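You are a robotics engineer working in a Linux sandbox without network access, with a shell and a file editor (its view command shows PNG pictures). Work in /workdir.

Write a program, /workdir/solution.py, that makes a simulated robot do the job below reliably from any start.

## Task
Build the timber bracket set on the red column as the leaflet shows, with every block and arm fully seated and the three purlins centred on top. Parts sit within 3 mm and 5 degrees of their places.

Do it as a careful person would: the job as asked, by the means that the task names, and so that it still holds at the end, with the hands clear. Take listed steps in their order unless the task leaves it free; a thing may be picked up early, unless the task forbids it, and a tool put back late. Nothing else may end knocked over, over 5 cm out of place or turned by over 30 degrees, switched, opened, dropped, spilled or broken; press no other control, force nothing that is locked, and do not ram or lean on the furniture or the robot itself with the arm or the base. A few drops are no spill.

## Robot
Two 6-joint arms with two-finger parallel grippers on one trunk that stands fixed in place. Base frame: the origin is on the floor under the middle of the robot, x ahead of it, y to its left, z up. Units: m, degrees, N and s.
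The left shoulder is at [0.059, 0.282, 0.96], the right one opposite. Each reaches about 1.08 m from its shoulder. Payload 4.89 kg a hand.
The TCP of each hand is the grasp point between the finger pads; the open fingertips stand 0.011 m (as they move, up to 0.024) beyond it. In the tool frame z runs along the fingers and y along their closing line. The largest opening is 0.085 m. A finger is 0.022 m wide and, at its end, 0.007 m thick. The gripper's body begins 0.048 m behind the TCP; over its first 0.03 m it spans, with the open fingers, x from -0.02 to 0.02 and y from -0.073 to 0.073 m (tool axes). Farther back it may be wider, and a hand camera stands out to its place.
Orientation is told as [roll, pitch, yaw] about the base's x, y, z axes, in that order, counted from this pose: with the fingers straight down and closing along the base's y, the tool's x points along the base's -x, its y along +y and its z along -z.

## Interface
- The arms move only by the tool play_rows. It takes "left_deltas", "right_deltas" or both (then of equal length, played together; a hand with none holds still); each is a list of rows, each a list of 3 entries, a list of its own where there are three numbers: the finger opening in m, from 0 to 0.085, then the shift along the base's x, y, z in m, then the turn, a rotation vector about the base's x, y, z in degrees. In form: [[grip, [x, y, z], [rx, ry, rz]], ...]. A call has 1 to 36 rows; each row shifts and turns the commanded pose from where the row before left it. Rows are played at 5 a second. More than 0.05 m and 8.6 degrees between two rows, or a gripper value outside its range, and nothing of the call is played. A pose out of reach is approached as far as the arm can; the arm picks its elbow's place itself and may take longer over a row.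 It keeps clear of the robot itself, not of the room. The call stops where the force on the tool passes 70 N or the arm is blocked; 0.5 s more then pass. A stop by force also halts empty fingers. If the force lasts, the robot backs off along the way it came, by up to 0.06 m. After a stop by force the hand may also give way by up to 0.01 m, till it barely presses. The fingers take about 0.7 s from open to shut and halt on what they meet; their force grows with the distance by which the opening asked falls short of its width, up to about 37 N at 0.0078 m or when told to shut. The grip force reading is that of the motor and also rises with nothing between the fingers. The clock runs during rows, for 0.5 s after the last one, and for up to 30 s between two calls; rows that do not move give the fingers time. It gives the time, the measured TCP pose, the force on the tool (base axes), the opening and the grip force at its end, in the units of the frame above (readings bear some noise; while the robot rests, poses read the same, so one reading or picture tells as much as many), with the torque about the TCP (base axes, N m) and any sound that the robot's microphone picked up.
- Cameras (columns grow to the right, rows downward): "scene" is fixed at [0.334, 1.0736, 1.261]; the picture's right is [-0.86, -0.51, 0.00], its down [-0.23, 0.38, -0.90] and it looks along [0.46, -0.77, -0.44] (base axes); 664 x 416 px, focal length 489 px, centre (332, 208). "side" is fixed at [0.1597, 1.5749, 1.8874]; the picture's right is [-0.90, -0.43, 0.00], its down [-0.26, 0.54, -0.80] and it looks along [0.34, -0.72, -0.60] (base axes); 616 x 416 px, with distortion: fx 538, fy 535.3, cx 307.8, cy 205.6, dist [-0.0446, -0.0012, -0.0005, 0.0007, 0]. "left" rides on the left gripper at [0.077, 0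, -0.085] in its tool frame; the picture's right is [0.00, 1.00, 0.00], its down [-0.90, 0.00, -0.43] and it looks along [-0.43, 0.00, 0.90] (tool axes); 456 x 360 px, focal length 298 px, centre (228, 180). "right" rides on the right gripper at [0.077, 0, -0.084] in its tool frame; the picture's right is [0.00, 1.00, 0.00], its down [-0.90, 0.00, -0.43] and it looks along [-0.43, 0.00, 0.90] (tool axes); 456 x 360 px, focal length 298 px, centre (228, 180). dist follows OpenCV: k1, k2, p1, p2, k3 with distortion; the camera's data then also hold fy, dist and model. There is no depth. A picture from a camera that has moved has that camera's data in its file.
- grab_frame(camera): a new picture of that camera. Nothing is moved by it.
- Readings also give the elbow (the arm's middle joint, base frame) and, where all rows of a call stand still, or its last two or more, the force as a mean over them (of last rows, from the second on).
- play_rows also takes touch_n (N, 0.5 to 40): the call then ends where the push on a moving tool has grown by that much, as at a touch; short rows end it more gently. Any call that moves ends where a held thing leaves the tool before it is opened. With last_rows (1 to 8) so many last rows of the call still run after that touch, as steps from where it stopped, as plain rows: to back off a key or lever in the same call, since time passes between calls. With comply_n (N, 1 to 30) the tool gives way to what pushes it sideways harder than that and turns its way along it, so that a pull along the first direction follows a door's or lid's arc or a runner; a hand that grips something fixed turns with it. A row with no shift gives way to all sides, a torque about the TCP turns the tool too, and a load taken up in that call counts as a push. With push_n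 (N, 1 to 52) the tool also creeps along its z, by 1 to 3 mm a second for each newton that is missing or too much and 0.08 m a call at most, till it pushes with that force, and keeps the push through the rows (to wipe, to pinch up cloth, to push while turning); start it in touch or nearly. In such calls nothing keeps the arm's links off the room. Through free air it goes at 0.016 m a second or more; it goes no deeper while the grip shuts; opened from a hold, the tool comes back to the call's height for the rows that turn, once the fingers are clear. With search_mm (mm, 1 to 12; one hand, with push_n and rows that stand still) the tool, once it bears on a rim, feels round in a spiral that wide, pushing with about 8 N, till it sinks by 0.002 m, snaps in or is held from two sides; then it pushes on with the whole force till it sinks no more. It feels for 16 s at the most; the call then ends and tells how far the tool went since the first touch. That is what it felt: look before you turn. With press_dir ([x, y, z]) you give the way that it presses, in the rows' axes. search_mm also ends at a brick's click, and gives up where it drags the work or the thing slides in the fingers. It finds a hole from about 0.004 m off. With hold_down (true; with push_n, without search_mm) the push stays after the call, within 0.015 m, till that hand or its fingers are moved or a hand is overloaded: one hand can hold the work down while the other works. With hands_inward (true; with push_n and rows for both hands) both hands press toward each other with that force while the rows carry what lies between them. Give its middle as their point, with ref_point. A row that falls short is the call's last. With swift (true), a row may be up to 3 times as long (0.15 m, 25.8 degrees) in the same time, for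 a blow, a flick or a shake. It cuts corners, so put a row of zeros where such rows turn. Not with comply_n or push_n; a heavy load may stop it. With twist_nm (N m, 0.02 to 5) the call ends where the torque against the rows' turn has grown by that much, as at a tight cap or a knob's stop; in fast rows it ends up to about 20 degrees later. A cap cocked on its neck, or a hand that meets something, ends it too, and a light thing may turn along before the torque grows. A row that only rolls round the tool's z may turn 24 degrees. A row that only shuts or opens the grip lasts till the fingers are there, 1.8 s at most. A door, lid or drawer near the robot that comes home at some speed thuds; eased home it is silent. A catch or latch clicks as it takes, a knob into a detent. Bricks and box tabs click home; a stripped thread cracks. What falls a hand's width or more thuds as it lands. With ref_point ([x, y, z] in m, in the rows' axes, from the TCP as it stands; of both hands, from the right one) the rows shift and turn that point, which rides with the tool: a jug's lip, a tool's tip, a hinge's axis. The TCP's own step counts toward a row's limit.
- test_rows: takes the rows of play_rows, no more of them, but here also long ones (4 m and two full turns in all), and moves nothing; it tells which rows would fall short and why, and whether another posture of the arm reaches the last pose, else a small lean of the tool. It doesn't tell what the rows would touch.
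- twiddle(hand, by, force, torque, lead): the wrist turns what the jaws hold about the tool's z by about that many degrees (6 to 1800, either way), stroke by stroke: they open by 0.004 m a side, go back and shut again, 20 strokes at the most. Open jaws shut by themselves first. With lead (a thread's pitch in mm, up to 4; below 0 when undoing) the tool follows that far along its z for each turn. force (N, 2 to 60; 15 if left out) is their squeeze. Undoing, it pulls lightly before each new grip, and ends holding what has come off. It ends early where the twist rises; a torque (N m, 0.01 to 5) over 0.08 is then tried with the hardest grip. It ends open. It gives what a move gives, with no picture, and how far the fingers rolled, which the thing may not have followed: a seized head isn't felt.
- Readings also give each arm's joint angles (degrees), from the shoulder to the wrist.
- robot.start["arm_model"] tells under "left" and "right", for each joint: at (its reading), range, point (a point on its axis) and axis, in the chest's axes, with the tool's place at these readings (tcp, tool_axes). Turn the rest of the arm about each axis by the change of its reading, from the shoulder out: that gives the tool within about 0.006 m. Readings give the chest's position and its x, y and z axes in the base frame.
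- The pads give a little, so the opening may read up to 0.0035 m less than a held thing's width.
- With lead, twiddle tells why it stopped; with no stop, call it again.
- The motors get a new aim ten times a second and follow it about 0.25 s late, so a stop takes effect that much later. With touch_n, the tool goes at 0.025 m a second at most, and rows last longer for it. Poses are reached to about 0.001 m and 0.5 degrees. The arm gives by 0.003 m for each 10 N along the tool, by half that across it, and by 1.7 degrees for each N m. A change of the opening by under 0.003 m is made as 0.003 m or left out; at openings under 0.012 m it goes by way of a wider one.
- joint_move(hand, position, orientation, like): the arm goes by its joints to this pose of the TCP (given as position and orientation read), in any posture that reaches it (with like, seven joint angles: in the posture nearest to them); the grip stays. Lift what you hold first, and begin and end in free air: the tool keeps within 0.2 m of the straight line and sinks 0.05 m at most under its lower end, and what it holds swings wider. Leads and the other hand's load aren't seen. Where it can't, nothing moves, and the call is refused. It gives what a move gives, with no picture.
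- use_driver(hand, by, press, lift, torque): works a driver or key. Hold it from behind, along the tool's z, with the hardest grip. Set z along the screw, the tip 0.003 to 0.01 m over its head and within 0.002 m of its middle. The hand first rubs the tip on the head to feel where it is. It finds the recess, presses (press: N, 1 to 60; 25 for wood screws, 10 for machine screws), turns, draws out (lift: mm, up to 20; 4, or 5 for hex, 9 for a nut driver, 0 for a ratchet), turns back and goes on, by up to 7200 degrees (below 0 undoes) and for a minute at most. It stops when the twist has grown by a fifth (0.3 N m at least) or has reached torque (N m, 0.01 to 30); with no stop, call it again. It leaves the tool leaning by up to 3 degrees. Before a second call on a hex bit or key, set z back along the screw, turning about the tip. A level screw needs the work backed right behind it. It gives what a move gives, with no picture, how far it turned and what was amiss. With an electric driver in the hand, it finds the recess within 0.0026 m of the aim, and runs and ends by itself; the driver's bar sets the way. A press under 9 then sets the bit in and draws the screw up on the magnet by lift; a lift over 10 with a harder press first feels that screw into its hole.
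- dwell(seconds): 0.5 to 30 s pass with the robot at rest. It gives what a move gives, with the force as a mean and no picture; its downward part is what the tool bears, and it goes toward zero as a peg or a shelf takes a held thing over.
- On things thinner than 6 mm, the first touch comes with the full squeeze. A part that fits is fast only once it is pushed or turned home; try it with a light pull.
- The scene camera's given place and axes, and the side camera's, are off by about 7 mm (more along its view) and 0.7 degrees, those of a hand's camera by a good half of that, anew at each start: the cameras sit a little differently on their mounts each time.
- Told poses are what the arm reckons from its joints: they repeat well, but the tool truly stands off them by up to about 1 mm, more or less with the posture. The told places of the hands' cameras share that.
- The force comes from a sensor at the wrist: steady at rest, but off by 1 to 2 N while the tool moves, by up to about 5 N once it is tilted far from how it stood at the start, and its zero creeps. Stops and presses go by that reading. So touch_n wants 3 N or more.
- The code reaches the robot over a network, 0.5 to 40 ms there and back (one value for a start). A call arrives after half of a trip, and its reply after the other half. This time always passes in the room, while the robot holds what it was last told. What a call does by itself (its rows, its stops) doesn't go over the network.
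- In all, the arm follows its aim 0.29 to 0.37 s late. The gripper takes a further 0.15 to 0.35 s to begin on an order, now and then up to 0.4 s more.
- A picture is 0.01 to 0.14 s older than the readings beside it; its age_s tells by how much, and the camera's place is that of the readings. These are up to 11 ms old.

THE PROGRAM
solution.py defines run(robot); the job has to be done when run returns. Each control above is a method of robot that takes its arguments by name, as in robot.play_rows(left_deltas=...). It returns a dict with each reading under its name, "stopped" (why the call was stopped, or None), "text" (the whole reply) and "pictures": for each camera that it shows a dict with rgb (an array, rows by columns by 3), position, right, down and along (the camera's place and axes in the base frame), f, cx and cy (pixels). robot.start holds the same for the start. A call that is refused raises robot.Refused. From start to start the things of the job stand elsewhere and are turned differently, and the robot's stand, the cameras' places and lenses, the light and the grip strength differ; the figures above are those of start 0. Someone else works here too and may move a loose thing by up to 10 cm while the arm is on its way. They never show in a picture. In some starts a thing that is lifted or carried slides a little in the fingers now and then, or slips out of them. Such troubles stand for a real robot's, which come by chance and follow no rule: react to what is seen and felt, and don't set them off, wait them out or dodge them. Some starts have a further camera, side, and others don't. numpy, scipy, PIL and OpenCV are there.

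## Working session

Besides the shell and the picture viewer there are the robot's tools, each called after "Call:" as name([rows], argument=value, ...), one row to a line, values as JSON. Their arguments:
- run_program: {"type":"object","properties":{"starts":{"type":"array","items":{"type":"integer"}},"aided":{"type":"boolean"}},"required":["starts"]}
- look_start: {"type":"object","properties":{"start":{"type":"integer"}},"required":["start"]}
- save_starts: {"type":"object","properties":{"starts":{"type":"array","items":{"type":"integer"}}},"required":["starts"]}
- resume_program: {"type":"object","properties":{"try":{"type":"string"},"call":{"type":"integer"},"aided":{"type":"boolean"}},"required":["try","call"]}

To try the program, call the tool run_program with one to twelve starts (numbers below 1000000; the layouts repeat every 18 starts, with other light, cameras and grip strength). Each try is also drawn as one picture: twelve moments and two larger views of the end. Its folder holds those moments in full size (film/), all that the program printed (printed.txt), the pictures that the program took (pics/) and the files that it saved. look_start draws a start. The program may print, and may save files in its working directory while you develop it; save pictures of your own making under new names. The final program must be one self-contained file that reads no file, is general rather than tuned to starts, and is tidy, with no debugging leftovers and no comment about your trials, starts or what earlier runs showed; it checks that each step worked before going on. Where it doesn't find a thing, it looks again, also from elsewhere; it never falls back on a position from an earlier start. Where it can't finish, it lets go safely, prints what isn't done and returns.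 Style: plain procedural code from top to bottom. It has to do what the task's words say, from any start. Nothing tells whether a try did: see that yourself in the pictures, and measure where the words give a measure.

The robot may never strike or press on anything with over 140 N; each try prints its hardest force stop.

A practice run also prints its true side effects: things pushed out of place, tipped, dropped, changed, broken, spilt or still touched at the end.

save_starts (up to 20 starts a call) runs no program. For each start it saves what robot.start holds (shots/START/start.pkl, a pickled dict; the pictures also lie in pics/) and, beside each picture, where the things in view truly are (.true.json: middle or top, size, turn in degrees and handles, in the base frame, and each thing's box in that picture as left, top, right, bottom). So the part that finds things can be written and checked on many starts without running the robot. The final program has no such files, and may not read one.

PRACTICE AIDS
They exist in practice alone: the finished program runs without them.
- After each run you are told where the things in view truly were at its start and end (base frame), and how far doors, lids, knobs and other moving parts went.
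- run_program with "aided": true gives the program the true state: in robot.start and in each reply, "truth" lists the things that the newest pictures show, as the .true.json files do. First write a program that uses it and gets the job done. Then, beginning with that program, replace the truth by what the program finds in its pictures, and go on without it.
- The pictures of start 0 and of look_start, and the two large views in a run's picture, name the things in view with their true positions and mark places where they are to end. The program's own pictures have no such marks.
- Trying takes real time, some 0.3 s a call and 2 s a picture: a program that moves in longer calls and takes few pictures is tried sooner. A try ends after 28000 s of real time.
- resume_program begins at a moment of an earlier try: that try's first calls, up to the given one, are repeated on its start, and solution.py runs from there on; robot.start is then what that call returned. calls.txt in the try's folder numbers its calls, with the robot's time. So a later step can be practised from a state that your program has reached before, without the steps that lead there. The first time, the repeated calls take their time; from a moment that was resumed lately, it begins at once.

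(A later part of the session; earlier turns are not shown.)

```bash
cd /workdir/dev; cat src/b.py
```

```text
# ---------------------------------------------------------------- pictures

def tcp(hand):
    place = 1000 * np.array(world.reply[hand + "_position"])
    return frame(turn(*world.reply[hand + "_orientation"]) @ DOWN, place)


def opening_of(hand):
    return 1000 * world.reply[hand + "_grip_width"]


def upward_force(hand):
    return world.reply.get(hand + "_mean force", world.reply[hand + "_wrist_force"])[2]


def view_of(hand, picture):
    """A picture with its edge strength in eight directions, and the fingers that stand in it."""
    image = cv2.GaussianBlur(picture["rgb"].astype(np.float32), (0, 0), 0.6)
    dx, dy = (cv2.Sobel(image, -1, a, 1 - a) / 8 for a in (1, 0))
    slopes = np.array([np.linalg.norm(dx * np.cos(a) + dy * np.sin(a), axis=2)
                       for a in np.arange(8, dtype=np.float32) * np.float32(np.pi / 8)])
    strong = 5 + 2 * np.median(slopes[0])
    edges = np.clip((slopes - 1.5 * np.roll(slopes, 4, 0)) / strong, 0, 1)
    fingers = [box(a[0] - 1, b[0] + 1, a[1] - 0.3, b[1] + 0.3, a[2], b[2] + 1)
               for a, b in gripper_boxes(opening_of(hand))[:8]]
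    return SimpleNamespace(hand=hand, tool=tcp(hand), image=image, edges=edges, strong=strong, f=picture["f"],
                           centre=np.array([picture["cx"], picture["cy"]]) - 0.5,
                           size=np.array(image.shape[1::-1]), fingers=solid_of(fingers), colours=None)


def snapshot(hand):
    return view_of(hand, world.robot.grab_frame(camera=hand)["pictures"][hand])


def camera_of(view):
    arm = world.arms[view.hand]
    return moved(view.tool, arm.sway) @ arm.eye


def pixels(view, points):
    """Where points, given in the camera's frame, fall in the picture."""
    return view.f * points[..., :2] / np.maximum(points[..., 2:], 1) + view.centre


def in_picture(view, spots, border=5):
    return ((spots > border) & (spots < view.size - 1 - border)).all(-1)


def hidden(view, points, blockers):
    """Which of the camera-frame points lie behind a blocker, a (solid, pose in that frame)."""
    covered = np.zeros(len(points), bool)
    spots, length = pixels(view, points), np.linalg.norm(points, axis=1)
    for solid, pose in blockers:
        outline = pixels(view, apply(pose, solid.corners))
        near = np.flatnonzero(~covered & ((spots > outline.min(0)) & (spots < outline.max(0))).all(1))
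        normals = solid.planes[:, :3] @ pose[:3, :3].T
        facing = (points[near] / length[near, None]) @ normals.T
        cut = (normals @ pose[:3, 3] - solid.planes[:, 3] - 0.02) / np.where(facing == 0, 1e-9, facing)
        enter = np.maximum.reduceat(np.where(facing < 0, cut, 0), solid.starts, axis=1)
        leave = np.minimum.reduceat(np.where(facing < 0, np.inf, cut), solid.starts, axis=1)
        covered[near] = ((enter < leave) & (enter < length[near, None] - 0.3)).any(1)
    return covered


def blockers_in(view, shown):
    """The fingers and the (kind, camera-frame pose) things shown, as blockers."""
    return [(view.fingers, inverse(world.arms[view.hand].eye))] + [(MODELS[k], pose) for k, pose in shown]


def trace(view, points, along):
    """The pixels of camera-frame edge points, and the edges' normals in the picture."""
    spots = pixels(view, points)
    return spots, unit(pixels(view, points + 0.1 * along) - spots)[..., ::-1] * [1, -1]


def outlines_of(view, shown, others=()):
    """For each (kind, camera-frame pose), the edge points in sight and how far to trust each."""
    blockers, outlines = blockers_in(view, [*shown, *others]), []
    for kind, pose in shown:
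        point, along, one, two, smooth = MODELS[kind].edges
        sight = inverse(pose)[:3, 3] - point
        front, back = (sight * one).sum(1) > 0, (sight * two).sum(1) > 0
        seen = apply(pose, point)
        keep = np.flatnonzero(np.where(smooth, front != back, front | back) & (seen[:, 2] > 25)
                              & in_picture(view, pixels(view, seen)))
        keep = keep[~hidden(view, seen[keep], blockers)]
        spots, normals = trace(view, seen[keep], along[keep] @ pose[:3, :3].T)
        outward = pixels(view, apply(pose, point[keep] + 0.1 * (one + two)[keep])) - spots
        outlines.append(SimpleNamespace(
            point=point[keep], along=along[keep], spots=spots, normals=normals,
            rim=(front != back)[keep] * np.sign((outward * normals).sum(1)),
            span=np.minimum(1, 0.13 * view.f / seen[keep, 2] * 4)))
    spots, normals = np.vstack([o.spots for o in outlines]), np.vstack([o.normals for o in outlines])
    clear = np.ones(len(spots))
    pairs = cKDTree(spots).query_pairs(3.2, output_type="ndarray").T
    for a, b in (pairs, pairs[::-1]):
        clear[a[np.abs(((spots[b] - spots[a]) * normals[a]).sum(1)) > 0.5]] = 0.1
    for outline, part in zip(outlines, np.split(clear, np.cumsum([len(o.spots) for o in outlines]))):
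        outline.clear = part
    return outlines


def directions(normals):
    return np.round(np.arctan2(normals[..., 1], normals[..., 0]) * 8 / np.pi).astype(int) % 8


def blurred(edges, blur):
    return np.minimum(np.array([cv2.GaussianBlur(layer, (0, 0), blur) for layer in edges]) * max(1, blur), 1)


def best_shift(view, outline, reach):
    """The shift in pixels that lays an outline best on the picture's edges, and how well."""
    every = slice(None, None, 1 + len(outline.spots) // 300)
    shifts = np.mgrid[-reach:reach + 1, -reach:reach + 1].reshape(2, -1).T
    at = np.clip(np.round(outline.spots[every]).astype(int)[:, None] + shifts, 0, view.size - 1)
    match = view.edges[directions(outline.normals[every])[:, None], at[..., 1], at[..., 0]].mean(0)
    match -= 0.0005 * np.linalg.norm(shifts, axis=1)
    return shifts[match.argmax()], match.max()


def hunt(sights, pose, doubt):
    """Searches far round a pose, within the covariance doubt, for the best match in these (view, outline) sights."""
    random, changes = np.random.default_rng(0), np.zeros((1, 6))
    for scale, blur in ((1, 4), (0.35, 2.5), (0.12, 1.3), (0.04, 0.6)):
        tries = random.choice(changes, 3000) + scale * random.multivariate_normal(np.zeros(6), doubt, 3000)
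        changes = np.vstack([changes, tries])
        spins = Rotation.from_rotvec(changes[:, 3:], degrees=True).as_matrix() @ pose[:3, :3]
        match = -0.002 * len(sights) * (changes @ np.linalg.pinv(doubt, 1e-6) * changes).sum(1)
        for view, outline in sights:
            every = slice(None, None, 1 + len(outline.spots) // 150)
            points = outline.point[every] @ spins.transpose(0, 2, 1) + pose[:3, 3] + changes[:, None, :3]
            spots = pixels(view, apply(inverse(camera_of(view)), points))
            at = np.clip(np.round(spots).astype(int), 0, view.size - 1)
            strength = blurred(view.edges, blur)[directions(outline.normals[every]), at[..., 1], at[..., 0]]
            match += np.where(in_picture(view, spots, 0), strength, 0.3).mean(1)
        changes = changes[np.argsort(-match)[:40]]
    return moved(pose, changes[0])


def nearest_edges(view, spots, normals, reach):
    """For each spot the distance along its normal to the likeliest edge, and that edge's strength."""
    steps = np.arange(-reach - 1.5, reach + 1.6, 0.5)
    line = spots[:, None] + normals[:, None] * steps[:, None]
    beside = normals[:, None, ::-1] * [1, -1]
    profile = sum(cv2.remap(view.image, (line + k * beside).astype(np.float32), None, cv2.INTER_CUBIC,
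                            borderMode=cv2.BORDER_REPLICATE) for k in (-1, 0, 1)) / 3
    slope = np.linalg.norm(profile[:, 2:] - profile[:, :-2], axis=2)
    before, peak, after, steps = slope[:, :-2], slope[:, 1:-1], slope[:, 2:], steps[2:-2]
    merit = np.sqrt(peak) * ((peak > before) & (peak >= after)) * np.exp(-(steps / reach) ** 2)
    best = np.arange(len(spots)), merit.argmax(1)
    bend = np.minimum(before[best] - 2 * peak[best] + after[best], -1e-6)
    offset = steps[best[1]] + np.clip(0.25 * (before[best] - after[best]) / bend, -0.5, 0.5)
    return offset, np.minimum(peak[best] / view.strong, 1) ** 2 * (merit[best] > 0)


def fit(view, outline, pose, doubt):
    """Moves a pose, within the covariance doubt, till its outline lies on the picture's edges.

    Gives the fitted pose, the share of the outline that found an edge, and the measurement:
    an information matrix and its pull on the pose that was given.
    """
    camera = camera_of(view)
    spread = 2.5 * np.sqrt(np.linalg.eigvalsh(doubt[:3, :3])[-1]) * view.f
    reach = int(min(30, spread / np.linalg.norm(pose[:3, 3] - camera[:3, 3])))
    shift = best_shift(view, outline, reach)[0] if reach > 3 else np.zeros(2)
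    change = np.zeros(6)
    for search in (4, 4, 3, 2, 2, 2):
        fitted = moved(pose, change)
        local = inverse(camera) @ fitted
        points = apply(local, outline.point)
        spots, normals = trace(view, points, outline.along @ local[:3, :3].T)
        offset, strength = nearest_edges(view, spots + shift, normals, search)
        trust = strength * np.maximum(0, 1 - (offset / search) ** 2) ** 2 / (1 + (3 * offset / search) ** 2)
        slope = np.c_[view.f * normals, -(normals * (spots - view.centre)).sum(1)] / points[:, 2:]
        slope = slope @ camera[:3, :3].T
        rows = np.c_[slope, np.cross(outline.point @ fitted[:3, :3].T, slope) * RAD, outline.rim]
        weighted = rows * (trust * outline.clear * outline.span)[:, None] / 0.6 ** 2
        info, pull = weighted.T @ rows, weighted.T @ (offset + normals @ shift)
        swell = info[:6, 6] / (info[6, 6] + 1 / 0.2 ** 2)  # glare and blur move the whole rim a little
        info, pull = info[:6, :6] - np.outer(swell, info[6, :6]), pull[:6] - swell * pull[6]
        pull = pull + info @ change
        change = doubt @ np.linalg.solve(np.eye(6) + info @ doubt, pull)
        shift = np.zeros(2)
    floor = np.linalg.inv(np.eye(6) + info * 0.03 ** 2)
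    weight = outline.span * (0.4 + 0.6 * outline.clear)
    return SimpleNamespace(pose=moved(pose, change), change=change, info=floor @ info, pull=floor @ pull,
                           outline=outline, doubt=doubt,
                           support=weight @ (strength * (np.abs(offset) < 1)) / weight.sum(), size=weight.sum())


# ---------------------------------------------------------------- what is known
# One covariance holds each camera's place on its hand, each arm's error of the moment (its sway)
# and every thing's pose. A held thing's pose is kept in the tool frame.

def spread_of(*sigmas):
    return np.diag(np.square(sigmas, dtype=float))


MOUNT = spread_of(3, 3, 4, 0.5, 0.5, 0.5)
SWAY = spread_of(0.5, 0.5, 0.4, 0.08, 0.08, 0.08)
ON_BENCH = spread_of(2, 2, 0, 0, 0, 3)
LEEWAY = {"fixed": spread_of(0, 0, 0, 0, 0, 0), "loose": spread_of(1.5, 1.5, 0, 0, 0, 2),
          "built": spread_of(0.6, 0.6, 0.6, 1, 1, 1.5), "held": spread_of(2, 0.2, 2, 0.2, 4, 0.2)}


def begin(robot):
    world.robot, world.reply, world.arms, world.troubles = robot, robot.start, {}, 0
    entries = (slice(k, k + 6) for k in range(0, 999, 6))
    for hand in SIDE:
        picture = robot.start["pictures"][hand]
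        axes = Rotation.from_matrix(np.c_[picture["right"], picture["down"], picture["along"]]).as_matrix()
        world.arms[hand] = SimpleNamespace(
            eye=inverse(tcp(hand)) @ frame(axes, 1000 * np.array(picture["position"])), sway=np.zeros(6),
            eye_entry=next(entries), sway_entry=next(entries), looked_from=tcp(hand), held=None, tint=None)
    world.things = [SimpleNamespace(kind=kind, state="lost", pose=np.eye(4), entry=next(entries))
                    for kind in ["column"] + [step[0] for step in STEPS]]
    world.column, world.bench, world.rise = world.things[0], 740, np.zeros(GRID.shape[:2])
    doubt_all()


def doubt_all():
    world.doubt = block_diag(*[MOUNT, SWAY] * 2, *[ON_BENCH] * len(world.things))
    heights = [thing.entry.start + 2 for thing in world.things]
    world.doubt[np.ix_(heights, heights)] += 4 ** 2


def things(*states):
    return [thing for thing in world.things if thing.state in states]


def standing():
    return things("fixed", "loose", "built")


def tool_of(hand):
    """Where the tool truly stands."""
    return moved(tcp(hand), world.arms[hand].sway)


def pose_of(thing):
    return tool_of(thing.hand) @ thing.pose if thing.state == "held" else thing.pose


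def lever(pose, pivot):
    """The change of a pose that comes with a change of the pivot that carries it."""
    rows = np.eye(6)
    rows[:3, 3:] = np.cross(np.eye(3), pose[:3, 3] - pivot[:3, 3]).T * RAD
    return rows


def axes_of(pose):
    return block_diag(pose[:3, :3], pose[:3, :3])


def restate(thing, state, pose, rows, doubt):
    """Gives a thing a new pose, whose error is rows times all present errors plus a doubt of its own."""
    change = np.eye(len(world.doubt))
    change[thing.entry] = rows
    world.doubt = change @ world.doubt @ change.T
    world.doubt[thing.entry, thing.entry] += doubt
    thing.state, thing.pose = state, pose


def note_standing(thing, state, pose, doubt):
    """Notes that a thing rests at this pose; its height is as well known as the column's."""
    rows = np.zeros((6, len(world.doubt)))
    rows[2, world.column.entry.start + 2] = 1
    if thing.state == "held":
        world.arms[thing.hand].held = None
    restate(thing, state, pose, rows, doubt)


def note_held(thing, hand, grasp):
    """Notes that a thing is gripped: the pads centre it and lay its sides along themselves."""
    arm, tool = world.arms[hand], tool_of(hand)
    rows = np.zeros((6, len(world.doubt)))
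    rows[:, thing.entry], rows[:, arm.sway_entry] = axes_of(tool).T, -axes_of(tool).T @ lever(thing.pose, tool)
    rows[1::2] = 0
    pose, meant = inverse(tool) @ thing.pose, inverse(grasp.tool)
    pose = moved(pose, np.r_[0, 0, 0, np.cross(pose[:3, :3] @ meant[1, :3], [0, 1, 0]) / RAD])
    pose[1, 3] -= apply(pose, grasp.tool[:3, 3])[1]
    restate(thing, "held", pose, rows, spread_of(0.6, 0.2, 0.2, 0.2, 0.3, 0.25))
    arm.held, thing.hand, thing.grasp = thing, hand, grasp


def measure(view, slack=0):
    """Fits every thing in sight; slack widens the search while the cameras' mounts are unsure."""
    arm = world.arms[view.hand]
    travel = difference(view.tool, arm.looked_from)
    kept = 0.97 * np.exp(-np.linalg.norm(travel[:3]) / 400 - np.linalg.norm(travel[3:]) / 200)
    arm.sway, arm.looked_from = kept * arm.sway, view.tool
    world.doubt[arm.sway_entry] *= kept
    world.doubt[:, arm.sway_entry] *= kept
    world.doubt[arm.sway_entry, arm.sway_entry] += (1 - kept ** 2) * SWAY
    camera, fits = camera_of(view), []
    near = [t for t in world.things if t is arm.held
            or t.state not in ("held", "lost") and np.linalg.norm(t.pose[:3, 3] - camera[:3, 3]) < 520]
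    shown = [(thing.kind, inverse(camera) @ pose_of(thing)) for thing in near]
    for thing, outline in zip(near, outlines_of(view, shown) if near else []):
        if outline.span.sum() < 20:
            continue
        pose, rows = pose_of(thing), np.zeros((6, len(world.doubt)))
        rows[:, arm.eye_entry] = -lever(pose, camera) @ axes_of(camera)
        if thing is arm.held:
            rows[:, thing.entry] = axes_of(view.tool)
        else:
            rows[:, thing.entry], rows[:, arm.sway_entry] = np.eye(6), -lever(pose, view.tool)
        doubt, leeway = rows @ world.doubt @ rows.T, rows[:, thing.entry] @ LEEWAY[thing.state] @ rows[:, thing.entry].T
        found = fit(view, outline, pose, doubt + leeway + spread_of(slack, slack, slack, 0, 0, 0))
        unmoved = doubt @ np.linalg.solve(np.eye(6) + found.info @ doubt, found.pull)
        found.thing, found.rows, found.surprise = thing, rows, found.pull @ (found.change - unmoved)
        fits.append(found)
    return fits


def learn(fits):
    """Brings all estimates in line with these fits of one picture."""
    if not fits:
        return
    info, pull = sum(f.rows.T @ f.info @ f.rows for f in fits), sum(f.rows.T @ f.pull for f in fits)
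    doubt = np.linalg.solve(np.eye(len(info)) + world.doubt @ info, world.doubt)
    world.doubt = (doubt + doubt.T) / 2
    change = world.doubt @ pull
    for arm in world.arms.values():
        arm.eye, arm.sway = arm.eye @ moved(np.eye(4), change[arm.eye_entry]), arm.sway + change[arm.sway_entry]
    for thing in world.things:
        thing.pose = moved(thing.pose, change[thing.entry])
    world.bench = world.column.pose[2, 3]


def outline_of(view, kind, pose, others):
    """The outline of a part at this pose, as far as the fingers and these other things leave it in sight."""
    local = inverse(camera_of(view))
    return outlines_of(view, [(kind, local @ pose)], [(t.kind, local @ pose_of(t)) for t in others])[0]


def relocate(view, found, fits):
    """Searches for a part that has slid in the fingers or been displaced on the stack. Tells whether it had."""
    thing, pose, tool = found.thing, pose_of(found.thing), tool_of(view.hand)
    slide = lever(pose, tool @ frame(place=(0, 0, 10))) @ axes_of(tool)
    doubt = slide @ spread_of(5, 0, 6, 0, 12, 0) @ slide.T if thing.state == "held" else spread_of(3, 3, 3, 4, 4, 4)
    pose = hunt([(view, found.outline)], pose, doubt)
    outline = outline_of(view, thing.kind, pose, [other.thing for other in fits if other is not found])
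    if outline.span.sum() < 40:
        return False
    again = fit(view, outline, pose, found.doubt)
    if again.support < max(0.72, found.support + (0.04 if thing.state == "held" else 0.15)):
        return False
    thing.pose = inverse(tool) @ again.pose if thing.state == "held" else again.pose
    world.doubt[thing.entry, thing.entry] += LEEWAY[thing.state]
    return True


def study(view):
    """Learns from a picture. Gives the fits of the things in sight."""
    fits = measure(view)
    for state, enough in (("held", 0.85), ("built", 0.7)):
        if sum(relocate(view, f, fits) for f in fits if f.thing.state == state and f.support < enough and f.size > 50):
            fits = measure(view)
    good = [found for found in fits if found.support > 0.6]
    for found in good:
        if found.surprise > 25:
            world.doubt[found.thing.entry, found.thing.entry] += LEEWAY[found.thing.state]
    learn(good)
    return fits


def look(hand):
    return study(snapshot(hand))


def seen(thing, fits):
    """The thing's fit, if the picture bears it out."""
    return next((found for found in fits if found.thing is thing and found.support > 0.6), None)
```

```bash
cd /workdir/dev; cat src/c.py
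```

```text
# ---------------------------------------------------------------- finding the parts

CELL = 2.5
GRID = np.stack(np.meshgrid(np.arange(450, 1300, CELL), np.arange(-700, 1050, CELL), indexing="ij"), -1)


def hues(image):
    red, green, blue = np.moveaxis(np.log(image + 4), -1, 0)
    return np.stack([red - green, blue - green])


def balance_colours(views):
    """Takes the bench, which fills most of these pictures, as each camera's colour reference."""
    for hand, arm in world.arms.items():
        hue = hues(np.vstack([view.image[:200:3, ::3] for view in views if view.hand == hand]))
        arm.tint = np.median(hue[:, hue[0] < np.median(hue[0])], axis=1)


def rays_of(view, every=1):
    spots = np.stack(np.meshgrid(*(np.arange(0, n, every) + (every - 1) / 2 for n in view.size)), -1)
    return np.dstack([(spots - view.centre) / view.f, np.ones(spots.shape[:2])])


def covered_by(view, blockers, margin):
    """The pixels that lie behind these blockers, or within a margin of them."""
    points = 999 * rays_of(view, 2)
    mask = hidden(view, points.reshape(-1, 3), blockers).reshape(points.shape[:2]).astype(np.uint8)
    return cv2.dilate(cv2.resize(mask, tuple(view.size)), np.ones((2 * margin + 1,) * 2)) > 0


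def materials(view):
    """Per pixel: whether it shows bench, wood, red paint or orange wood."""
    red, blue = hues(view.image) - world.arms[view.hand].tint[:, None, None]
    bench = (red < 0.17) & (red + blue < 0.19)
    wood = ~bench & ((red - blue > 0.21) | (view.image[..., 0] > 235))
    return [bench, wood, (red > 0.68) & (blue > -0.08), (red > 0.66) & (blue < -0.08)]


def colours(view):
    """Per pixel: whether neither the fingers nor the set hide it, and then its materials."""
    if view.colours is None:
        blockers = blockers_in(view, [(t.kind, inverse(camera_of(view)) @ t.pose) for t in things("fixed", "built")])
        clear = ~covered_by(view, blockers[:1], 16) & ~covered_by(view, blockers[1:], 4)
        view.colours = (np.dstack([clear, *materials(view)]) & clear[..., None]).astype(np.uint8)
    return view.colours


def plan_view(views, height, every=1):
    """For the grid's cells at this height: how many views see them, and in which colours."""
    cells = GRID[::every, ::every]
    points, total = np.dstack([cells, np.full(cells.shape[:2], height)]), 0
    for view in views:
        spots = pixels(view, apply(inverse(camera_of(view)), points)).astype(np.float32)
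        total = total + cv2.remap(colours(view), spots, None, cv2.INTER_NEAREST)
    bench, wood, paint, orange = np.moveaxis(total[..., 1:] / np.maximum(total[..., :1], 1), -1, 0)
    return SimpleNamespace(seen=total[..., 0], bench=bench, wood=wood, paint=paint, orange=orange)


def patches(mask, least):
    """The connected patches of a mask with at least so many cells, as masks, largest first."""
    count, labels, stats, _ = cv2.connectedComponentsWithStats(mask.astype(np.uint8), connectivity=4)
    return [labels == k for k in 1 + np.argsort(-stats[1:, 4]) if stats[k, 4] >= least]


def resting(kind, rotation, place):
    """The pose of a part that lies on the bench, so turned, with its middle over place."""
    corners = MODELS[kind].corners @ rotation.T
    middle = rotation @ (MODELS[kind].low + MODELS[kind].high) / 2
    return frame(rotation, [place[0] - middle[0], place[1] - middle[1], world.bench - corners[:, 2].min()])


def fits_in(views, kind, pose, doubt):
    outlines = [(view, outline_of(view, kind, pose, standing())) for view in views]
    return [fit(view, outline, pose, doubt) for view, outline in outlines if outline.span.sum() > 15]


def judged(views, kind, pose):
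    """How well these views, two at least, bear out this very pose."""
    fits = fits_in(views, kind, pose, spread_of(0.1, 0.1, 0.1, 0.2, 0.2, 0.2))
    sizes = [found.size for found in fits]
    support = np.average([found.support for found in fits], weights=sizes) if len(fits) > 1 else 0
    return SimpleNamespace(kind=kind, pose=pose, support=support, merit=(support - 0.6) * max(1, sum(sizes)))


def best_guess(views, guesses, leeway=2):
    """Of these (kind, pose) guesses the one whose edges fit best in the nearest views, refined."""
    place = np.mean([pose[:3, 3] for _, pose in guesses], axis=0)
    others = [t for t in standing() if np.linalg.norm(t.pose[:3, 3] - place) < 250]
    views = [v for v in views if np.linalg.norm(camera_of(v)[:2, 3] - place[:2]) < 330]
    views = sorted(views, key=lambda view: -outline_of(view, *guesses[0], others).span.sum())[:3]
    ranked = []
    for kind, pose in guesses:
        seen = [(view, outline) for view in views if (outline := outline_of(view, kind, pose, others)).span.sum() > 15]
        if seen:
            ranked.append((np.mean([best_shift(view, outline, 2 * leeway)[1] for view, outline in seen]), kind, pose, seen))
    results = []
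    for _, kind, pose, seen in sorted(ranked, key=lambda entry: -entry[0])[:6]:
        fits = [fit(view, outline, pose, spread_of(leeway, leeway, 0, 0, 0, 5)) for view, outline in seen]
        sizes = [found.size for found in fits]
        support = np.average([found.support for found in fits], weights=sizes)
        results.append(SimpleNamespace(kind=kind, support=support, merit=(support - 0.6) * sum(sizes),
                                       pose=moved(pose, np.average([f.change for f in fits], axis=0, weights=sizes))))
    return max(results, key=lambda result: result.merit, default=None)


def find_column(views):
    """Finds the bench's height, at which the views agree most on the wood, and the red column."""
    heights, agreed = np.arange(640, 860, 8), []
    for height in heights:
        top = plan_view(views, height, 4)
        agreed.append(((top.wood > 0.8) & (top.seen > 1)).sum() / (1 + ((top.wood > 0) & (top.bench > 0)).sum()))
    near, agreed = np.abs(heights - heights[np.argmax(agreed)]) <= 16, np.array(agreed)
    world.bench = np.average(heights[near], weights=agreed[near] - agreed[near].min()) - 13
    top = plan_view(views, world.bench + 40)
    for patch in patches((top.paint > 0.5) & (top.seen > 1), 100)[:3]:
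        place = GRID[patch].mean(0)
        found = best_guess(views, [("column", resting("column", turn(z=yaw), place)) for yaw in range(-45, 45, 5)], 4)
        if found and found.support > 0.4:
            return note_standing(world.column, "fixed", found.pose, ON_BENCH)
    raise Trouble("the red column was not found")


def footprints(patch, top, sizes):
    """For each (length, width) the rectangle that covers a patch best: (merit, middle, yaw)."""
    cells = np.argwhere(patch)
    middle, size = (cells.min(0) + cells.max(0)) / 2, int(np.linalg.norm(np.ptp(cells, axis=0))) + 12
    wood = top.wood * cv2.dilate(patch.astype(np.uint8), np.ones((5, 5)))
    layers, best = np.dstack([wood, top.bench]).astype(np.float32), {}
    for yaw in np.arange(0, 180, 1.5 if size > 45 else 7.5):
        axes = turn(z=yaw)[:2, :2]
        corner = middle - axes @ [size / 2, size / 2]
        square = cv2.warpAffine(layers, np.c_[axes, corner][::-1], (size, size), flags=cv2.WARP_INVERSE_MAP | 1)
        for length, width in sizes:
            span = np.round([length / CELL, width / CELL]).astype(int)
            inner, outer = (cv2.boxFilter(square, -1, tuple(span + grow), normalize=False,
                                          borderType=cv2.BORDER_CONSTANT) for grow in (0, 8))
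            ring = (span + 8).prod() - span.prod()
            merit = 3 * inner[..., 0] - 2 * span.prod() - 0.3 * (outer - inner)[..., 0]
            merit[outer[..., 1] < 0.25 * ring] = 0
            at = np.array(np.unravel_index(merit.argmax(), merit.shape))[::-1] - (1 - span % 2) / 2
            if merit.max() > best.get((length, width), (0.3 * span.prod(),))[0]:
                best[length, width] = merit.max(), GRID[0, 0] + CELL * (corner + axes @ at), yaw
    return best


def covers(thing, margin):
    """The grid's cells under a thing."""
    model, local = MODELS[thing.kind], apply(thing.pose, MODELS[thing.kind].corners)[:, :2]
    hull = cv2.convexHull(np.round((local - GRID[0, 0])[:, ::-1] / CELL).astype(np.int32))
    mask = cv2.fillConvexPoly(np.zeros(GRID.shape[:2], np.uint8), hull, 1)
    return cv2.dilate(mask, np.ones((2 * int(margin / CELL) + 1,) * 2)) > 0


def missing_kinds():
    return sorted({thing.kind for thing in things("lost")})


def identify(views, top, patch, fallen):
    """The missing part that explains a patch of wood best, or None."""
    orange = top.orange[patch].mean() > 0.3
    options = [(kind, lie, tuple(np.ptp(MODELS[kind].corners @ lie.T, axis=0)[:2].round()))
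               for kind in missing_kinds() if orange == (kind == "cross slotted block")
               for lie in lies_of(kind)[:None if fallen else 1]]
    covering, guesses = footprints(patch, top, {size for _, _, size in options}), []
    for kind, lie, size in options:
        if size in covering and covering[size][0] > 0.7 * max(c[0] for c in covering.values()):
            _, place, yaw = covering[size]
            yaws = range(0, 180 if lie[2, 2] > 0.9 else 360, 180 if size[0] > 100 else 15)
            guesses += [(kind, resting(kind, turn(z=yaw + more) @ lie, place)) for more in yaws]
    found = best_guess(views, guesses) if guesses else None
    if found and fallen and judged(views, found.kind, found.pose).support < 0.8:
        return None
    return found


def find_parts(views, fallen):
    """Adds the missing parts that these views show on the bench: upright, or with fallen in any way."""
    top = plan_view(views, world.bench + 13)
    wood = (top.wood > 0.8) & (top.seen > 0)
    for thing in things("loose"):
        wood &= ~covers(thing, 5)
    wood = cv2.morphologyEx(wood.astype(np.uint8), cv2.MORPH_OPEN, np.ones((3, 3)))
    waiting, named = [patch for patch in patches(wood, 60) if patch.sum() < 5000], []
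    while missing_kinds():
        waiting += [patch for patch, found in named if found.kind not in missing_kinds()]
        named = [(patch, found) for patch, found in named if found.kind in missing_kinds()]
        named += [(patch, found) for patch in waiting if (found := identify(views, top, patch, fallen))]
        named.sort(key=lambda entry: entry[1].support)
        if not named or named[-1][1].support < 0.7:
            return
        patch, found = named.pop()
        thing = next(thing for thing in things("lost") if thing.kind == found.kind)
        note_standing(thing, "loose", found.pose, ON_BENCH)
        waiting = patches(patch & ~covers(thing, 5), 60)


def adjust(views):
    """Fits the cameras' mounts and all things to these views, twice over so that first errors do not stick."""
    for slack in (3, 1):
        doubt_all()
        for view in views:
            learn([found for found in measure(view, slack) if found.support > 0.6])
    for view in views:
        view.colours = None


def chart_bench(views):
    """Notes the free bench. Whatever else stands on it counts as a slope that rises like the leaflet."""
    top = plan_view(views, world.bench)
    free = top.bench > 0.2
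    for thing in standing():
        free |= covers(thing, 10)
    free = cv2.morphologyEx(free.astype(np.uint8), cv2.MORPH_CLOSE, np.ones((5, 5)))
    world.free = cv2.morphologyEx(free, cv2.MORPH_OPEN, np.ones((9, 9))) > 0
    row = np.arange(len(GRID))[:, None]
    last = np.maximum.accumulate(np.where(world.free, row, -1))
    rise = np.where((last < 0) | world.free, 0, np.minimum(10 + 1.3 * CELL * (row - last), 260))
    world.rise = cv2.dilate(rise, np.ones((3, 3)))


def cell_of(points):
    cells = np.clip(np.round((points[..., :2] - GRID[0, 0]) / CELL).astype(int), 0, np.array(GRID.shape[:2]) - 1)
    return cells[..., 0], cells[..., 1]


# ---------------------------------------------------------------- finding a part that lies anyhow

DRUM = solid_of(SHAPES["column"][1:])


def unexplained(view):
    """What a picture shows beyond the known things: wood (1, but -1.5 where there is none), and edges."""
    local = inverse(camera_of(view))
    shown = [(thing.kind, local @ thing.pose) for thing in standing()]
    fingers, _, *parts = blockers_in(view, shown)
    known = covered_by(view, parts + [(DRUM, local @ world.column.pose)], 2)
    camera = camera_of(view)
    rays = rays_of(view) @ camera[:3, :3].T
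    behind = camera[:3, 3] + rays * (world.bench - camera[2, 3]) / np.minimum(rays[..., 2:], -0.01)
    wood = cv2.dilate(materials(view)[1].astype(np.uint8), np.ones((3, 3)))
    wood = np.where(wood, cv2.erode(np.uint8(world.free[cell_of(behind)]), np.ones((9, 9))), -1.5) * ~known
    drawn = np.zeros(view.edges.shape, np.uint8)
    for outline in outlines_of(view, shown):
        x, y = np.round(outline.spots).astype(int).T
        drawn[directions(outline.normals), y, x] = 1
    drawn = np.array([cv2.dilate(layer, np.ones((4, 4))) for layer in drawn + np.roll(drawn, 1, 0) + np.roll(drawn, -1, 0)])
    clear = ~covered_by(view, [fingers], 8)
    return SimpleNamespace(view=view, wood=np.float32(wood * clear), edges=view.edges * (drawn == 0) * clear)


def sample_at(layers, view, points, *more):
    """The values of a picture's layers at camera-frame points; nothing outside the picture."""
    spots = pixels(view, points)
    x, y = np.moveaxis(np.clip(np.round(spots).astype(int), 0, view.size - 1), -1, 0)
    return layers[(*more, y, x)] * in_picture(view, spots, 0)


@cache
def sharp_edges(kind):
    """Some edge points of a part, from its middle, their directions, and which of them show from each of some sides."""
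    model, random = MODELS[kind], np.random.default_rng(0)
    some = random.choice(np.flatnonzero(~model.edges[4]), 120, replace=False)
    point, along, sides = model.edges[0][some], model.edges[1][some], unit(random.normal(size=(400, 3)))
    shown = np.array([~inside(model, point[:, None] + np.geomspace(0.5, 50, 16)[:, None] * side).any(1) for side in sides])
    return np.float32(point - (model.low + model.high) / 2), np.float32(along), cKDTree(sides), shown


def merit_of(kind, clues, places, spins, blur):
    """How well a part, with its middle at these places and so turned, explains the clues."""
    point, along, sides, shown_from = sharp_edges(kind)
    merit = np.minimum(0, (point @ spins[:, 2].T).min(0) + places[:, 2] - world.bench + 1)
    for clue in clues:
        local = inverse(camera_of(clue.view))
        axes, centre = np.float32(local[:3, :3] @ spins), np.float32(apply(local, places)[:, None])
        points = point @ axes.transpose(0, 2, 1) + centre
        shown = shown_from[sides.query(unit((-centre @ axes)[:, 0]))[1]]
        normals = trace(clue.view, points, along @ axes.transpose(0, 2, 1))[1]
        edges = sample_at(blurred(clue.edges, blur), clue.view, points, directions(normals))
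        merit += (edges * shown).sum(1) / shown.sum(1) + 0.3 * sample_at(clue.wood, clue.view, points).mean(1)
    return merit


def stray_guesses(kind, lie, clues, places):
    """Poses near a lie, with their middle near these places, that explain the clues. Each guess climbs by itself."""
    model, random = MODELS[kind], np.random.default_rng(0)
    middle, half = (model.low + model.high) / 2, (model.high - model.low) / 2
    tilts = Rotation.from_rotvec(random.normal(0, 1, (15000, 3)) * random.uniform(0, 25, (15000, 1)), degrees=True)
    spins = (Rotation.from_euler("z", random.uniform(0, 2 * np.pi, (15000, 1))) * tilts).as_matrix() @ lie
    places = random.choice(places, 15000)
    best = np.argsort(-merit_of(kind, clues, places, spins, 3))[:100]
    for stride, keep in ((6, 100), (4, 80), (3, 60), (2, 40), (1.4, 25), (0.8, 12), (0.4, 5)):
        count = 6000 // len(best)
        noise = random.normal(0, stride, (len(best), count, 6)) * np.linspace(0, 1, count)[:, None]
        noise = noise.reshape(-1, 6) / np.r_[1, 1, 1, np.sqrt(half @ half - half ** 2)]
        places = np.repeat(places[best], count, 0) + noise[:, :3]
        spins = np.repeat(spins[best], count, 0) @ Rotation.from_rotvec(noise[:, 3:]).as_matrix()
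        merit = merit_of(kind, clues, places, spins, 0.6 + 0.4 * stride).reshape(-1, count)
        best = (merit.argmax(1) + count * np.arange(len(merit)))[np.argsort(-merit.max(1))[:keep]]
    return [frame(spin, place - spin @ middle) for place, spin in zip(places[best], spins[best])]


def refined(views, kind, pose):
    """A pose fitted to all these views at once."""
    for doubt in (spread_of(1.5, 1.5, 1.5, 4, 4, 4), spread_of(1, 1, 1, 2, 2, 2)):
        fits = fits_in(views, kind, pose, doubt)
        info, pull = sum((f.info for f in fits), np.zeros((6, 6))), sum((f.pull for f in fits), np.zeros(6))
        pose = moved(pose, doubt @ np.linalg.solve(np.eye(6) + info @ doubt, pull))
    return pose


def find_stray(thing, views):
    """Looks for a lost part at any height and tilt: on the set, on the column's plate or on another part."""
    clues, cells = [unexplained(view) for view in views], GRID[::2, ::2][world.free[::2, ::2]]
    points = np.vstack([np.c_[cells, np.full(len(cells), world.bench + z)] for z in range(8, 230, 6)])
    votes = sum(sample_at(clue.wood, clue.view, apply(inverse(camera_of(clue.view)), points)) for clue in clues)
    points, votes = points[votes >= 1], votes[votes >= 1]
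    kind, radius = thing.kind, MODELS[thing.kind].high[0] + 15
    for _ in range(3):
        if not len(points):
            break
        weight = [votes[near].sum() for near in cKDTree(points).query_ball_point(points, 12)]
        spot = points[np.argmax(weight)]
        near = np.linalg.norm(points - spot, axis=1) < 1.5 * radius
        sights = sorted(clues, key=lambda clue: np.linalg.norm(apply(inverse(camera_of(clue.view)), spot) * [2, 3, 1]))[:6]
        places = np.repeat(points[near], np.int32(votes[near]) ** 2, 0)
        guesses = [pose for lie in lies_of(kind) for pose in stray_guesses(kind, lie, sights, places)]
        nearest = [clue.view for clue in sights]
        found = max((judged(nearest, kind, refined(nearest, kind, pose)) for pose in guesses), key=lambda f: f.merit)
        if found.support > 0.75:
            note_standing(thing, "loose", found.pose, spread_of(1.5, 1.5, 1.5, 3, 3, 3))
            return True
        points, votes = points[~near], votes[~near]
    return False
```

```bash
cd /workdir/dev; cat src/d.py
```

```text
# ---------------------------------------------------------------- reach and clearance

LIFT = 42  # how far a hand comes straight down to a part, and rises with it


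def shoulder_of(hand):
    return np.array([60, 420 * SIDE[hand], 960.0])


def posture(hand, tool):
    """The arm's azimuth, the wrist's twist, the stretch from shoulder to wrist, and points along the arm."""
    shoulder, wrist = shoulder_of(hand), tool[:3, 3] - 242.1 * tool[:3, 2]
    x, y, _ = wrist - shoulder
    azimuth = np.arctan2(y, x) + SIDE[hand] * np.arcsin(133.3 / max(np.hypot(x, y), 134))
    across = np.array([-np.sin(azimuth), np.cos(azimuth), 0])
    link = unit(np.cross(tool[:3, 2], across))
    forearm = wrist - 99.7 * link + SIDE[hand] * 133.3 * across
    stretch, along = np.linalg.norm(forearm - shoulder), unit(forearm - shoulder)
    part = (425 ** 2 - 392.2 ** 2 + stretch ** 2) / (2 * stretch)
    elbow = shoulder + part * along + np.sqrt(max(425 ** 2 - part ** 2, 0)) * np.cross(along, across)
    points = [wrist + 70 * tool[:3, 2], wrist, wrist - 99.7 * link, *np.linspace(forearm, elbow, 6)]
    return SimpleNamespace(azimuth=azimuth / RAD, stretch=stretch, points=np.array(points), swing=tool[:3, 2] @ across,
                           twist=np.arctan2(-link @ tool[:3, 1], -link @ tool[:3, 0]) / RAD)


def strain(hand, tool):
    """How near a pose is to the arm's limits: 0 well within them, 1 at them."""
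    arm = posture(hand, tool)
    return max(0, (arm.stretch - 770) / 38, (abs(arm.twist) - 160) / 12, (abs(arm.swing) - 0.8) / 0.12)


def obstacles(leaving=None):
    return np.vstack([np.zeros(3)] + [apply(t.pose, MODELS[t.kind].body) for t in standing() if t is not leaving])


def overhangs():
    """The built parts, drawn downward: a hand that is clear of these can rise a little way."""
    tops = [apply(t.pose, MODELS[t.kind].body[::2]) for t in things("built")]
    return np.vstack([np.zeros(3)] + [top - [0, 0, drop] for top in tops for drop in (LIFT / 2, LIFT)])


def corners_of(boxes):
    return np.where(box(0, 1, 0, 1, 0, 1) > 0, boxes[:, 1:], boxes[:, :1]).reshape(-1, 3)


def gap_between(boxes, points):
    """How far points stay from boxes, up to 30 mm."""
    near = points[((points > boxes[:, 0].min(0) - 30) & (points < boxes[:, 1].max(0) + 30)).all(1), None]
    return np.maximum(boxes[:, 0] - near, near - boxes[:, 1]).max(-1).min(initial=30)


def height_over_bench(points):
    return (points[:, 2] - world.bench - world.rise[cell_of(points)]).min()


def gap_to(boxes, pose, points):
    """How far boxes, given in the frame pose, stay from points and from the bench with all that is charted."""
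    return min(gap_between(boxes, apply(inverse(pose), points)), height_over_bench(apply(pose, corners_of(boxes))))


def clearance(hand, tool, opening, points):
    arm = posture(hand, tool).points
    return min(gap_to(gripper_boxes(opening), tool, points), cdist(arm, points[::5]).min() - 60,
               height_over_bench(arm) - 85)


def bounds_of(thing):
    return np.array([[MODELS[thing.kind].low, MODELS[thing.kind].high]])


# ---------------------------------------------------------------- moving

def play(hand, poses, opening, stride=48, still=3, **options):
    """Leads the tool through poses and lets it settle. Gives why it was stopped, or None."""
    poses, rows = [tcp(hand), *poses] + poses[-1:] * still, []
    for step in map(difference, poses[1:], poses):
        count = int(max(np.linalg.norm(step[:3]) / stride, np.linalg.norm(step[3:]) / 8.4)) + 1
        rows += count * [[float(opening) / 1000, (step[:3] / count / 1000).tolist(), (step[3:] / count).tolist()]]
    for first in range(0, len(rows), 36):
        world.reply = world.robot.play_rows(**{hand + "_deltas": rows[first:first + 36]}, **options)
        if world.reply["stopped"]:
            return world.reply["stopped"]
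    return None


def shift(hand, change, opening, **options):
    return play(hand, [moved(tcp(hand), np.array(change, float))], opening, **options)


def heading(hand, tool):
    """The tool's yaw, counted on as the wrist winds."""
    arm = posture(hand, tool)
    wound = arm.azimuth + arm.twist
    return wound + wrap(np.arctan2(-tool[0, 1], tool[1, 1]) / RAD - wound)


def leg(hand, start, end):
    """Poses along a straight way, half a row apart; the wrist turns the way that its range allows."""
    first, last = heading(hand, start), heading(hand, end)
    upright = turn(z=-first) @ start[:3, :3]
    lean = Rotation.from_matrix(turn(z=-last) @ end[:3, :3] @ upright.T).as_rotvec()
    count = 2 + 2 * int(max(np.linalg.norm(end[:3, 3] - start[:3, 3]) / 45,
                            np.hypot(last - first, 1.4 * np.linalg.norm(lean) / RAD) / 8))
    return [frame(turn(z=first + part * (last - first)) @ cv2.Rodrigues(part * lean)[0] @ upright,
                  start[:3, 3] + part * (end[:3, 3] - start[:3, 3])) for part in np.arange(1, count + 1) / count]


def drawn_in(hand, tool, distance):
    return frame(tool[:3, :3], tool[:3, 3] + distance * unit((shoulder_of(hand) - tool[:3, 3]) * [1, 1, 0]))


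def within_reach(hand, tool, stretch=810):
    """The pose, drawn toward the shoulder as far as the arm's length asks."""
    while (excess := posture(hand, tool).stretch - stretch) > 0.5:
        tool = drawn_in(hand, tool, excess)
    return tool


def route(hand, goal, opening):
    """The lowest and shortest way to a pose that is within reach and clear of everything."""
    start, points, load = tcp(hand), obstacles(), world.arms[hand].held

    def gap(tool):
        room = clearance(hand, tool, opening, points)
        return min(room, gap_to(bounds_of(load), tool @ load.pose, points)) if load else room

    def is_free(tool):
        aside = [room + 0.2 * np.linalg.norm(np.delete(difference(tool, end), 2)) for end, room in ends]
        return gap(tool) >= min(18 if load else 14, *aside)

    def legs_between(corners):
        """The legs from corner to corner, or None where they are not free."""
        corners = [within_reach(hand, tool, 812) for tool in corners]
        legs = []
        for a, b in zip(corners, corners[1:]) if all(map(is_free, corners)) else []:
            legs += [] if np.allclose(a, b) else [[within_reach(hand, tool, 812) for tool in leg(hand, a, b)]]
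        return legs if all(is_free(tool) for poses in legs for tool in poses) else None

    def way_out(end):
        """The nearest pose beside an end of the way from which the hand can rise."""
        besides = (frame(place=turn(z=angle) @ [distance, 0, 0]) @ end
                   for distance in (0, 20, 45, 80, 130) for angle in range(0, 360, 45 if distance else 360))
        return next((tool for tool in besides if legs_between([end, tool, raised(tool, 170)])), end)

    if np.abs(difference(goal, start)).max() < 3:
        return [goal]
    ends = [(end, min(gap(end) - 1.5, 6)) for end in (start, goal)]
    first, last = way_out(start), way_out(goal)
    ways = product((0, 30, 60, 110, 170, 240), (0, 30, 60, 110, 170, 240), (0, 70, 160), (0, 70, 160))
    for rise, fall, back, ahead in sorted(ways, key=lambda way: np.dot(way, (1.1, 1, 1.5, 1.5))):
        one, two = raised(first, rise), raised(last, fall)
        legs = legs_between([start, first, one, drawn_in(hand, one, back), drawn_in(hand, two, ahead), two, last, goal])
        if legs:
            return [tool for poses in legs for tool in poses[1::2] + poses[-1:]]
    raise Trouble("there is no free way")


def travel(hand, goal, opening):
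    stopped = play(hand, route(hand, goal, opening), opening)
    if stopped:
        raise Trouble(f"the {hand} arm was stopped: {stopped}")


def rest_pose(hand):
    return frame(turn(z=20 * SIDE[hand]) @ DOWN, (480, 480 * SIDE[hand], world.bench + 320))


def other_hand(hand):
    return "left" if hand == "right" else "right"


def withdraw(hand):
    """Lifts a hand over everything, with its fingers as they are."""
    height = world.bench + 260 - tcp(hand)[2, 3]
    if height > 20:
        travel(hand, within_reach(hand, raised(tcp(hand), height)), min(85, max(0, opening_of(hand))))


def park(hand):
    if np.linalg.norm(tcp(hand)[:3, 3] - rest_pose(hand)[:3, 3]) > 30:
        travel(hand, rest_pose(hand), 85)


def make_way_for(hand):
    park(other_hand(hand))


def viewpoint(hand, spot, distance, twist, tilt):
    """The tool pose whose camera looks at a spot, drawn toward the shoulder as far as the reach asks."""
    x, y, _ = spot - shoulder_of(hand)
    axes = turn(y=tilt, z=np.arctan2(y, x) / RAD + SIDE[hand] * (10 + twist)) @ DOWN
    return within_reach(hand, frame(axes, spot - axes @ apply(world.arms[hand].eye, np.array([0, 0, distance]))), 800)


# ---------------------------------------------------------------- choosing a grasp

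def grasps_from_above(kind, stance, extra):
    """Grasps across a part that is turned to this stance, as tool poses in the part's own frame."""
    model, grasps = MODELS[kind], []
    ends = np.array([model.low, np.minimum(model.high, [999, 999, 30 if "arm" in kind else 999])]) @ stance.T
    low, high = ends.min(0), ends.max(0)
    width, base = round(high[1] - low[1]), frame(stance.T) @ frame(place=[*(low + high)[:2] / 2, low[2]])
    tip = fingertip(width)
    pad = np.array([[x, width / 2 - 0.4, tip - z] for x in np.arange(-10, 11, 2.5) for z in np.arange(1, 35, 1.5)])
    offsets = (0, 14, -14, 24, -24, 33, -33, 44, -44, 60, -60) if high[0] > 50 else (0, 4, -4)
    for tilt, offset, height in product(range(-48, 49, 6), offsets, (4, 8, 12, 18)):
        axes = turn(y=tilt) @ DOWN
        tool = base @ frame(axes, [offset, 0, height + 11 * abs(np.sin(tilt * RAD))] - tip * axes[:, 2])
        touching = [side[inside(model, side)] for side in (apply(tool, pad), apply(tool, pad * [1, -1, 1]))]
        area = 3.75 * min(map(len, touching))
        if area >= 70 and gap_between(gripper_boxes(width + 1), apply(inverse(tool), model.body)) > 0:
            off = apply(inverse(base), touching[0])[:, 0].mean()
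            cost = abs(tilt - 18) / 12 + max(0, abs(tilt) - 30) / 6 + max(0, 260 - area) / 60 + abs(off) / 16 + (off < -5)
            grasps.append(SimpleNamespace(tool=tool, width=width, cost=cost + extra))
    return grasps


@cache
def grasps_of(kind):
    """All grasps of a part, however it may lie, the best first."""
    stances = [(turn(x=roll), 0) for roll in ((0,) if "purlin" in kind else (0, 90, 180))]
    if "block" in kind:
        stances += [(turn(y=90), 0)]
    if kind == "bearing block":
        stances += [(turn(z=90) @ stance, 1.5) for stance, _ in stances]
    grasps = [grasp for stance in stances for grasp in grasps_from_above(kind, *stance)]
    return sorted(grasps, key=lambda grasp: grasp.cost)


def points_down(tool):
    return tool[2, 2] < -0.55 and abs(tool[2, 1]) < 0.6


def effort(hand, tool, openings, points):
    """What speaks against standing at a grasp with one of these openings, and the opening to take."""
    if not points_down(tool) or (load := max(strain(hand, tool), strain(hand, raised(tool, LIFT)))) > 1:
        return np.inf, None
    costs = [3 * load + 4 * abs(tool[2, 1]) + 0.4 * k + (max(0, 6 - gap) / 2 if gap > 1.5 else np.inf)
             for k, gap in enumerate(clearance(hand, tool, opening, points) for opening in openings)]
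    return min(costs), openings[np.argmin(costs)]


def plan_move(thing, start, goal, limit=20, skew=0, coming=np.zeros((0, 3))):
    """The best hand and grasp to carry a part from start to goal, or None; either may be left open.

    With a skew the fingers come at the part askew, and turn it by that angle as they shut.
    """
    points, best = np.vstack([obstacles(thing), overhangs(), coming]), None
    turned = None if start is None else moved(start, np.array([0, 0, 0, 0, 0, skew]))
    around = np.vstack([points, apply(start, MODELS[thing.kind].body)]) if skew else points
    if skew and gap_between(bounds_of(thing), apply(inverse(turned), points)) < 5:
        return None

    def easiest(pose, openings, points):
        ways = [(*effort(hand, pose @ twin @ grasp.tool, openings, points), pose @ twin)
                for twin in likenesses(thing.kind) if pose is not None]
        return min(ways, key=lambda way: way[0], default=(0, None, None))

    for grasp, hand in product(grasps_of(thing.kind), SIDE):
        if grasp.cost >= limit:
            break
        if start is not None and not any(points_down(turned @ twin @ grasp.tool) for twin in likenesses(thing.kind)):
            continue
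        put_cost, _, end = easiest(goal, [grasp.width + 7], points)
        if grasp.cost + put_cost < limit:
            cost, opening, taken = easiest(turned, [85] if skew else [grasp.width + 16, grasp.width + 8], around)
            if grasp.cost + put_cost + cost < limit:
                limit = grasp.cost + put_cost + cost
                best = SimpleNamespace(cost=limit, hand=hand, grasp=grasp, opening=opening, goal=end,
                                       grip=None if start is None else inverse(start) @ taken)
    return best


def free_spots(thing, lie=np.eye(3)):
    """Poses on free bench that the finished set will not overhang, the handiest first."""
    points, centre = obstacles(thing), world.column.pose[:2, 3]
    near = (pose_of(thing)[:2, 3] + centre) / 2 - [120, 0]
    places = GRID[::12, ::12][world.free[::12, ::12]]
    places = places[np.linalg.norm(places - centre, axis=1) > 190]
    room = cv2.erode(world.free.astype(np.uint8), np.ones((13, 13))) > 0
    for place in sorted(places, key=lambda place: np.linalg.norm(place - near)):
        for yaw in (0, 45, 90, 135):
            pose = resting(thing.kind, turn(z=yaw) @ lie, place)
            if room[cell_of(apply(pose, MODELS[thing.kind].body))].all() \
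                    and gap_between(bounds_of(thing), apply(inverse(pose), points)) > 22:
                yield pose
```

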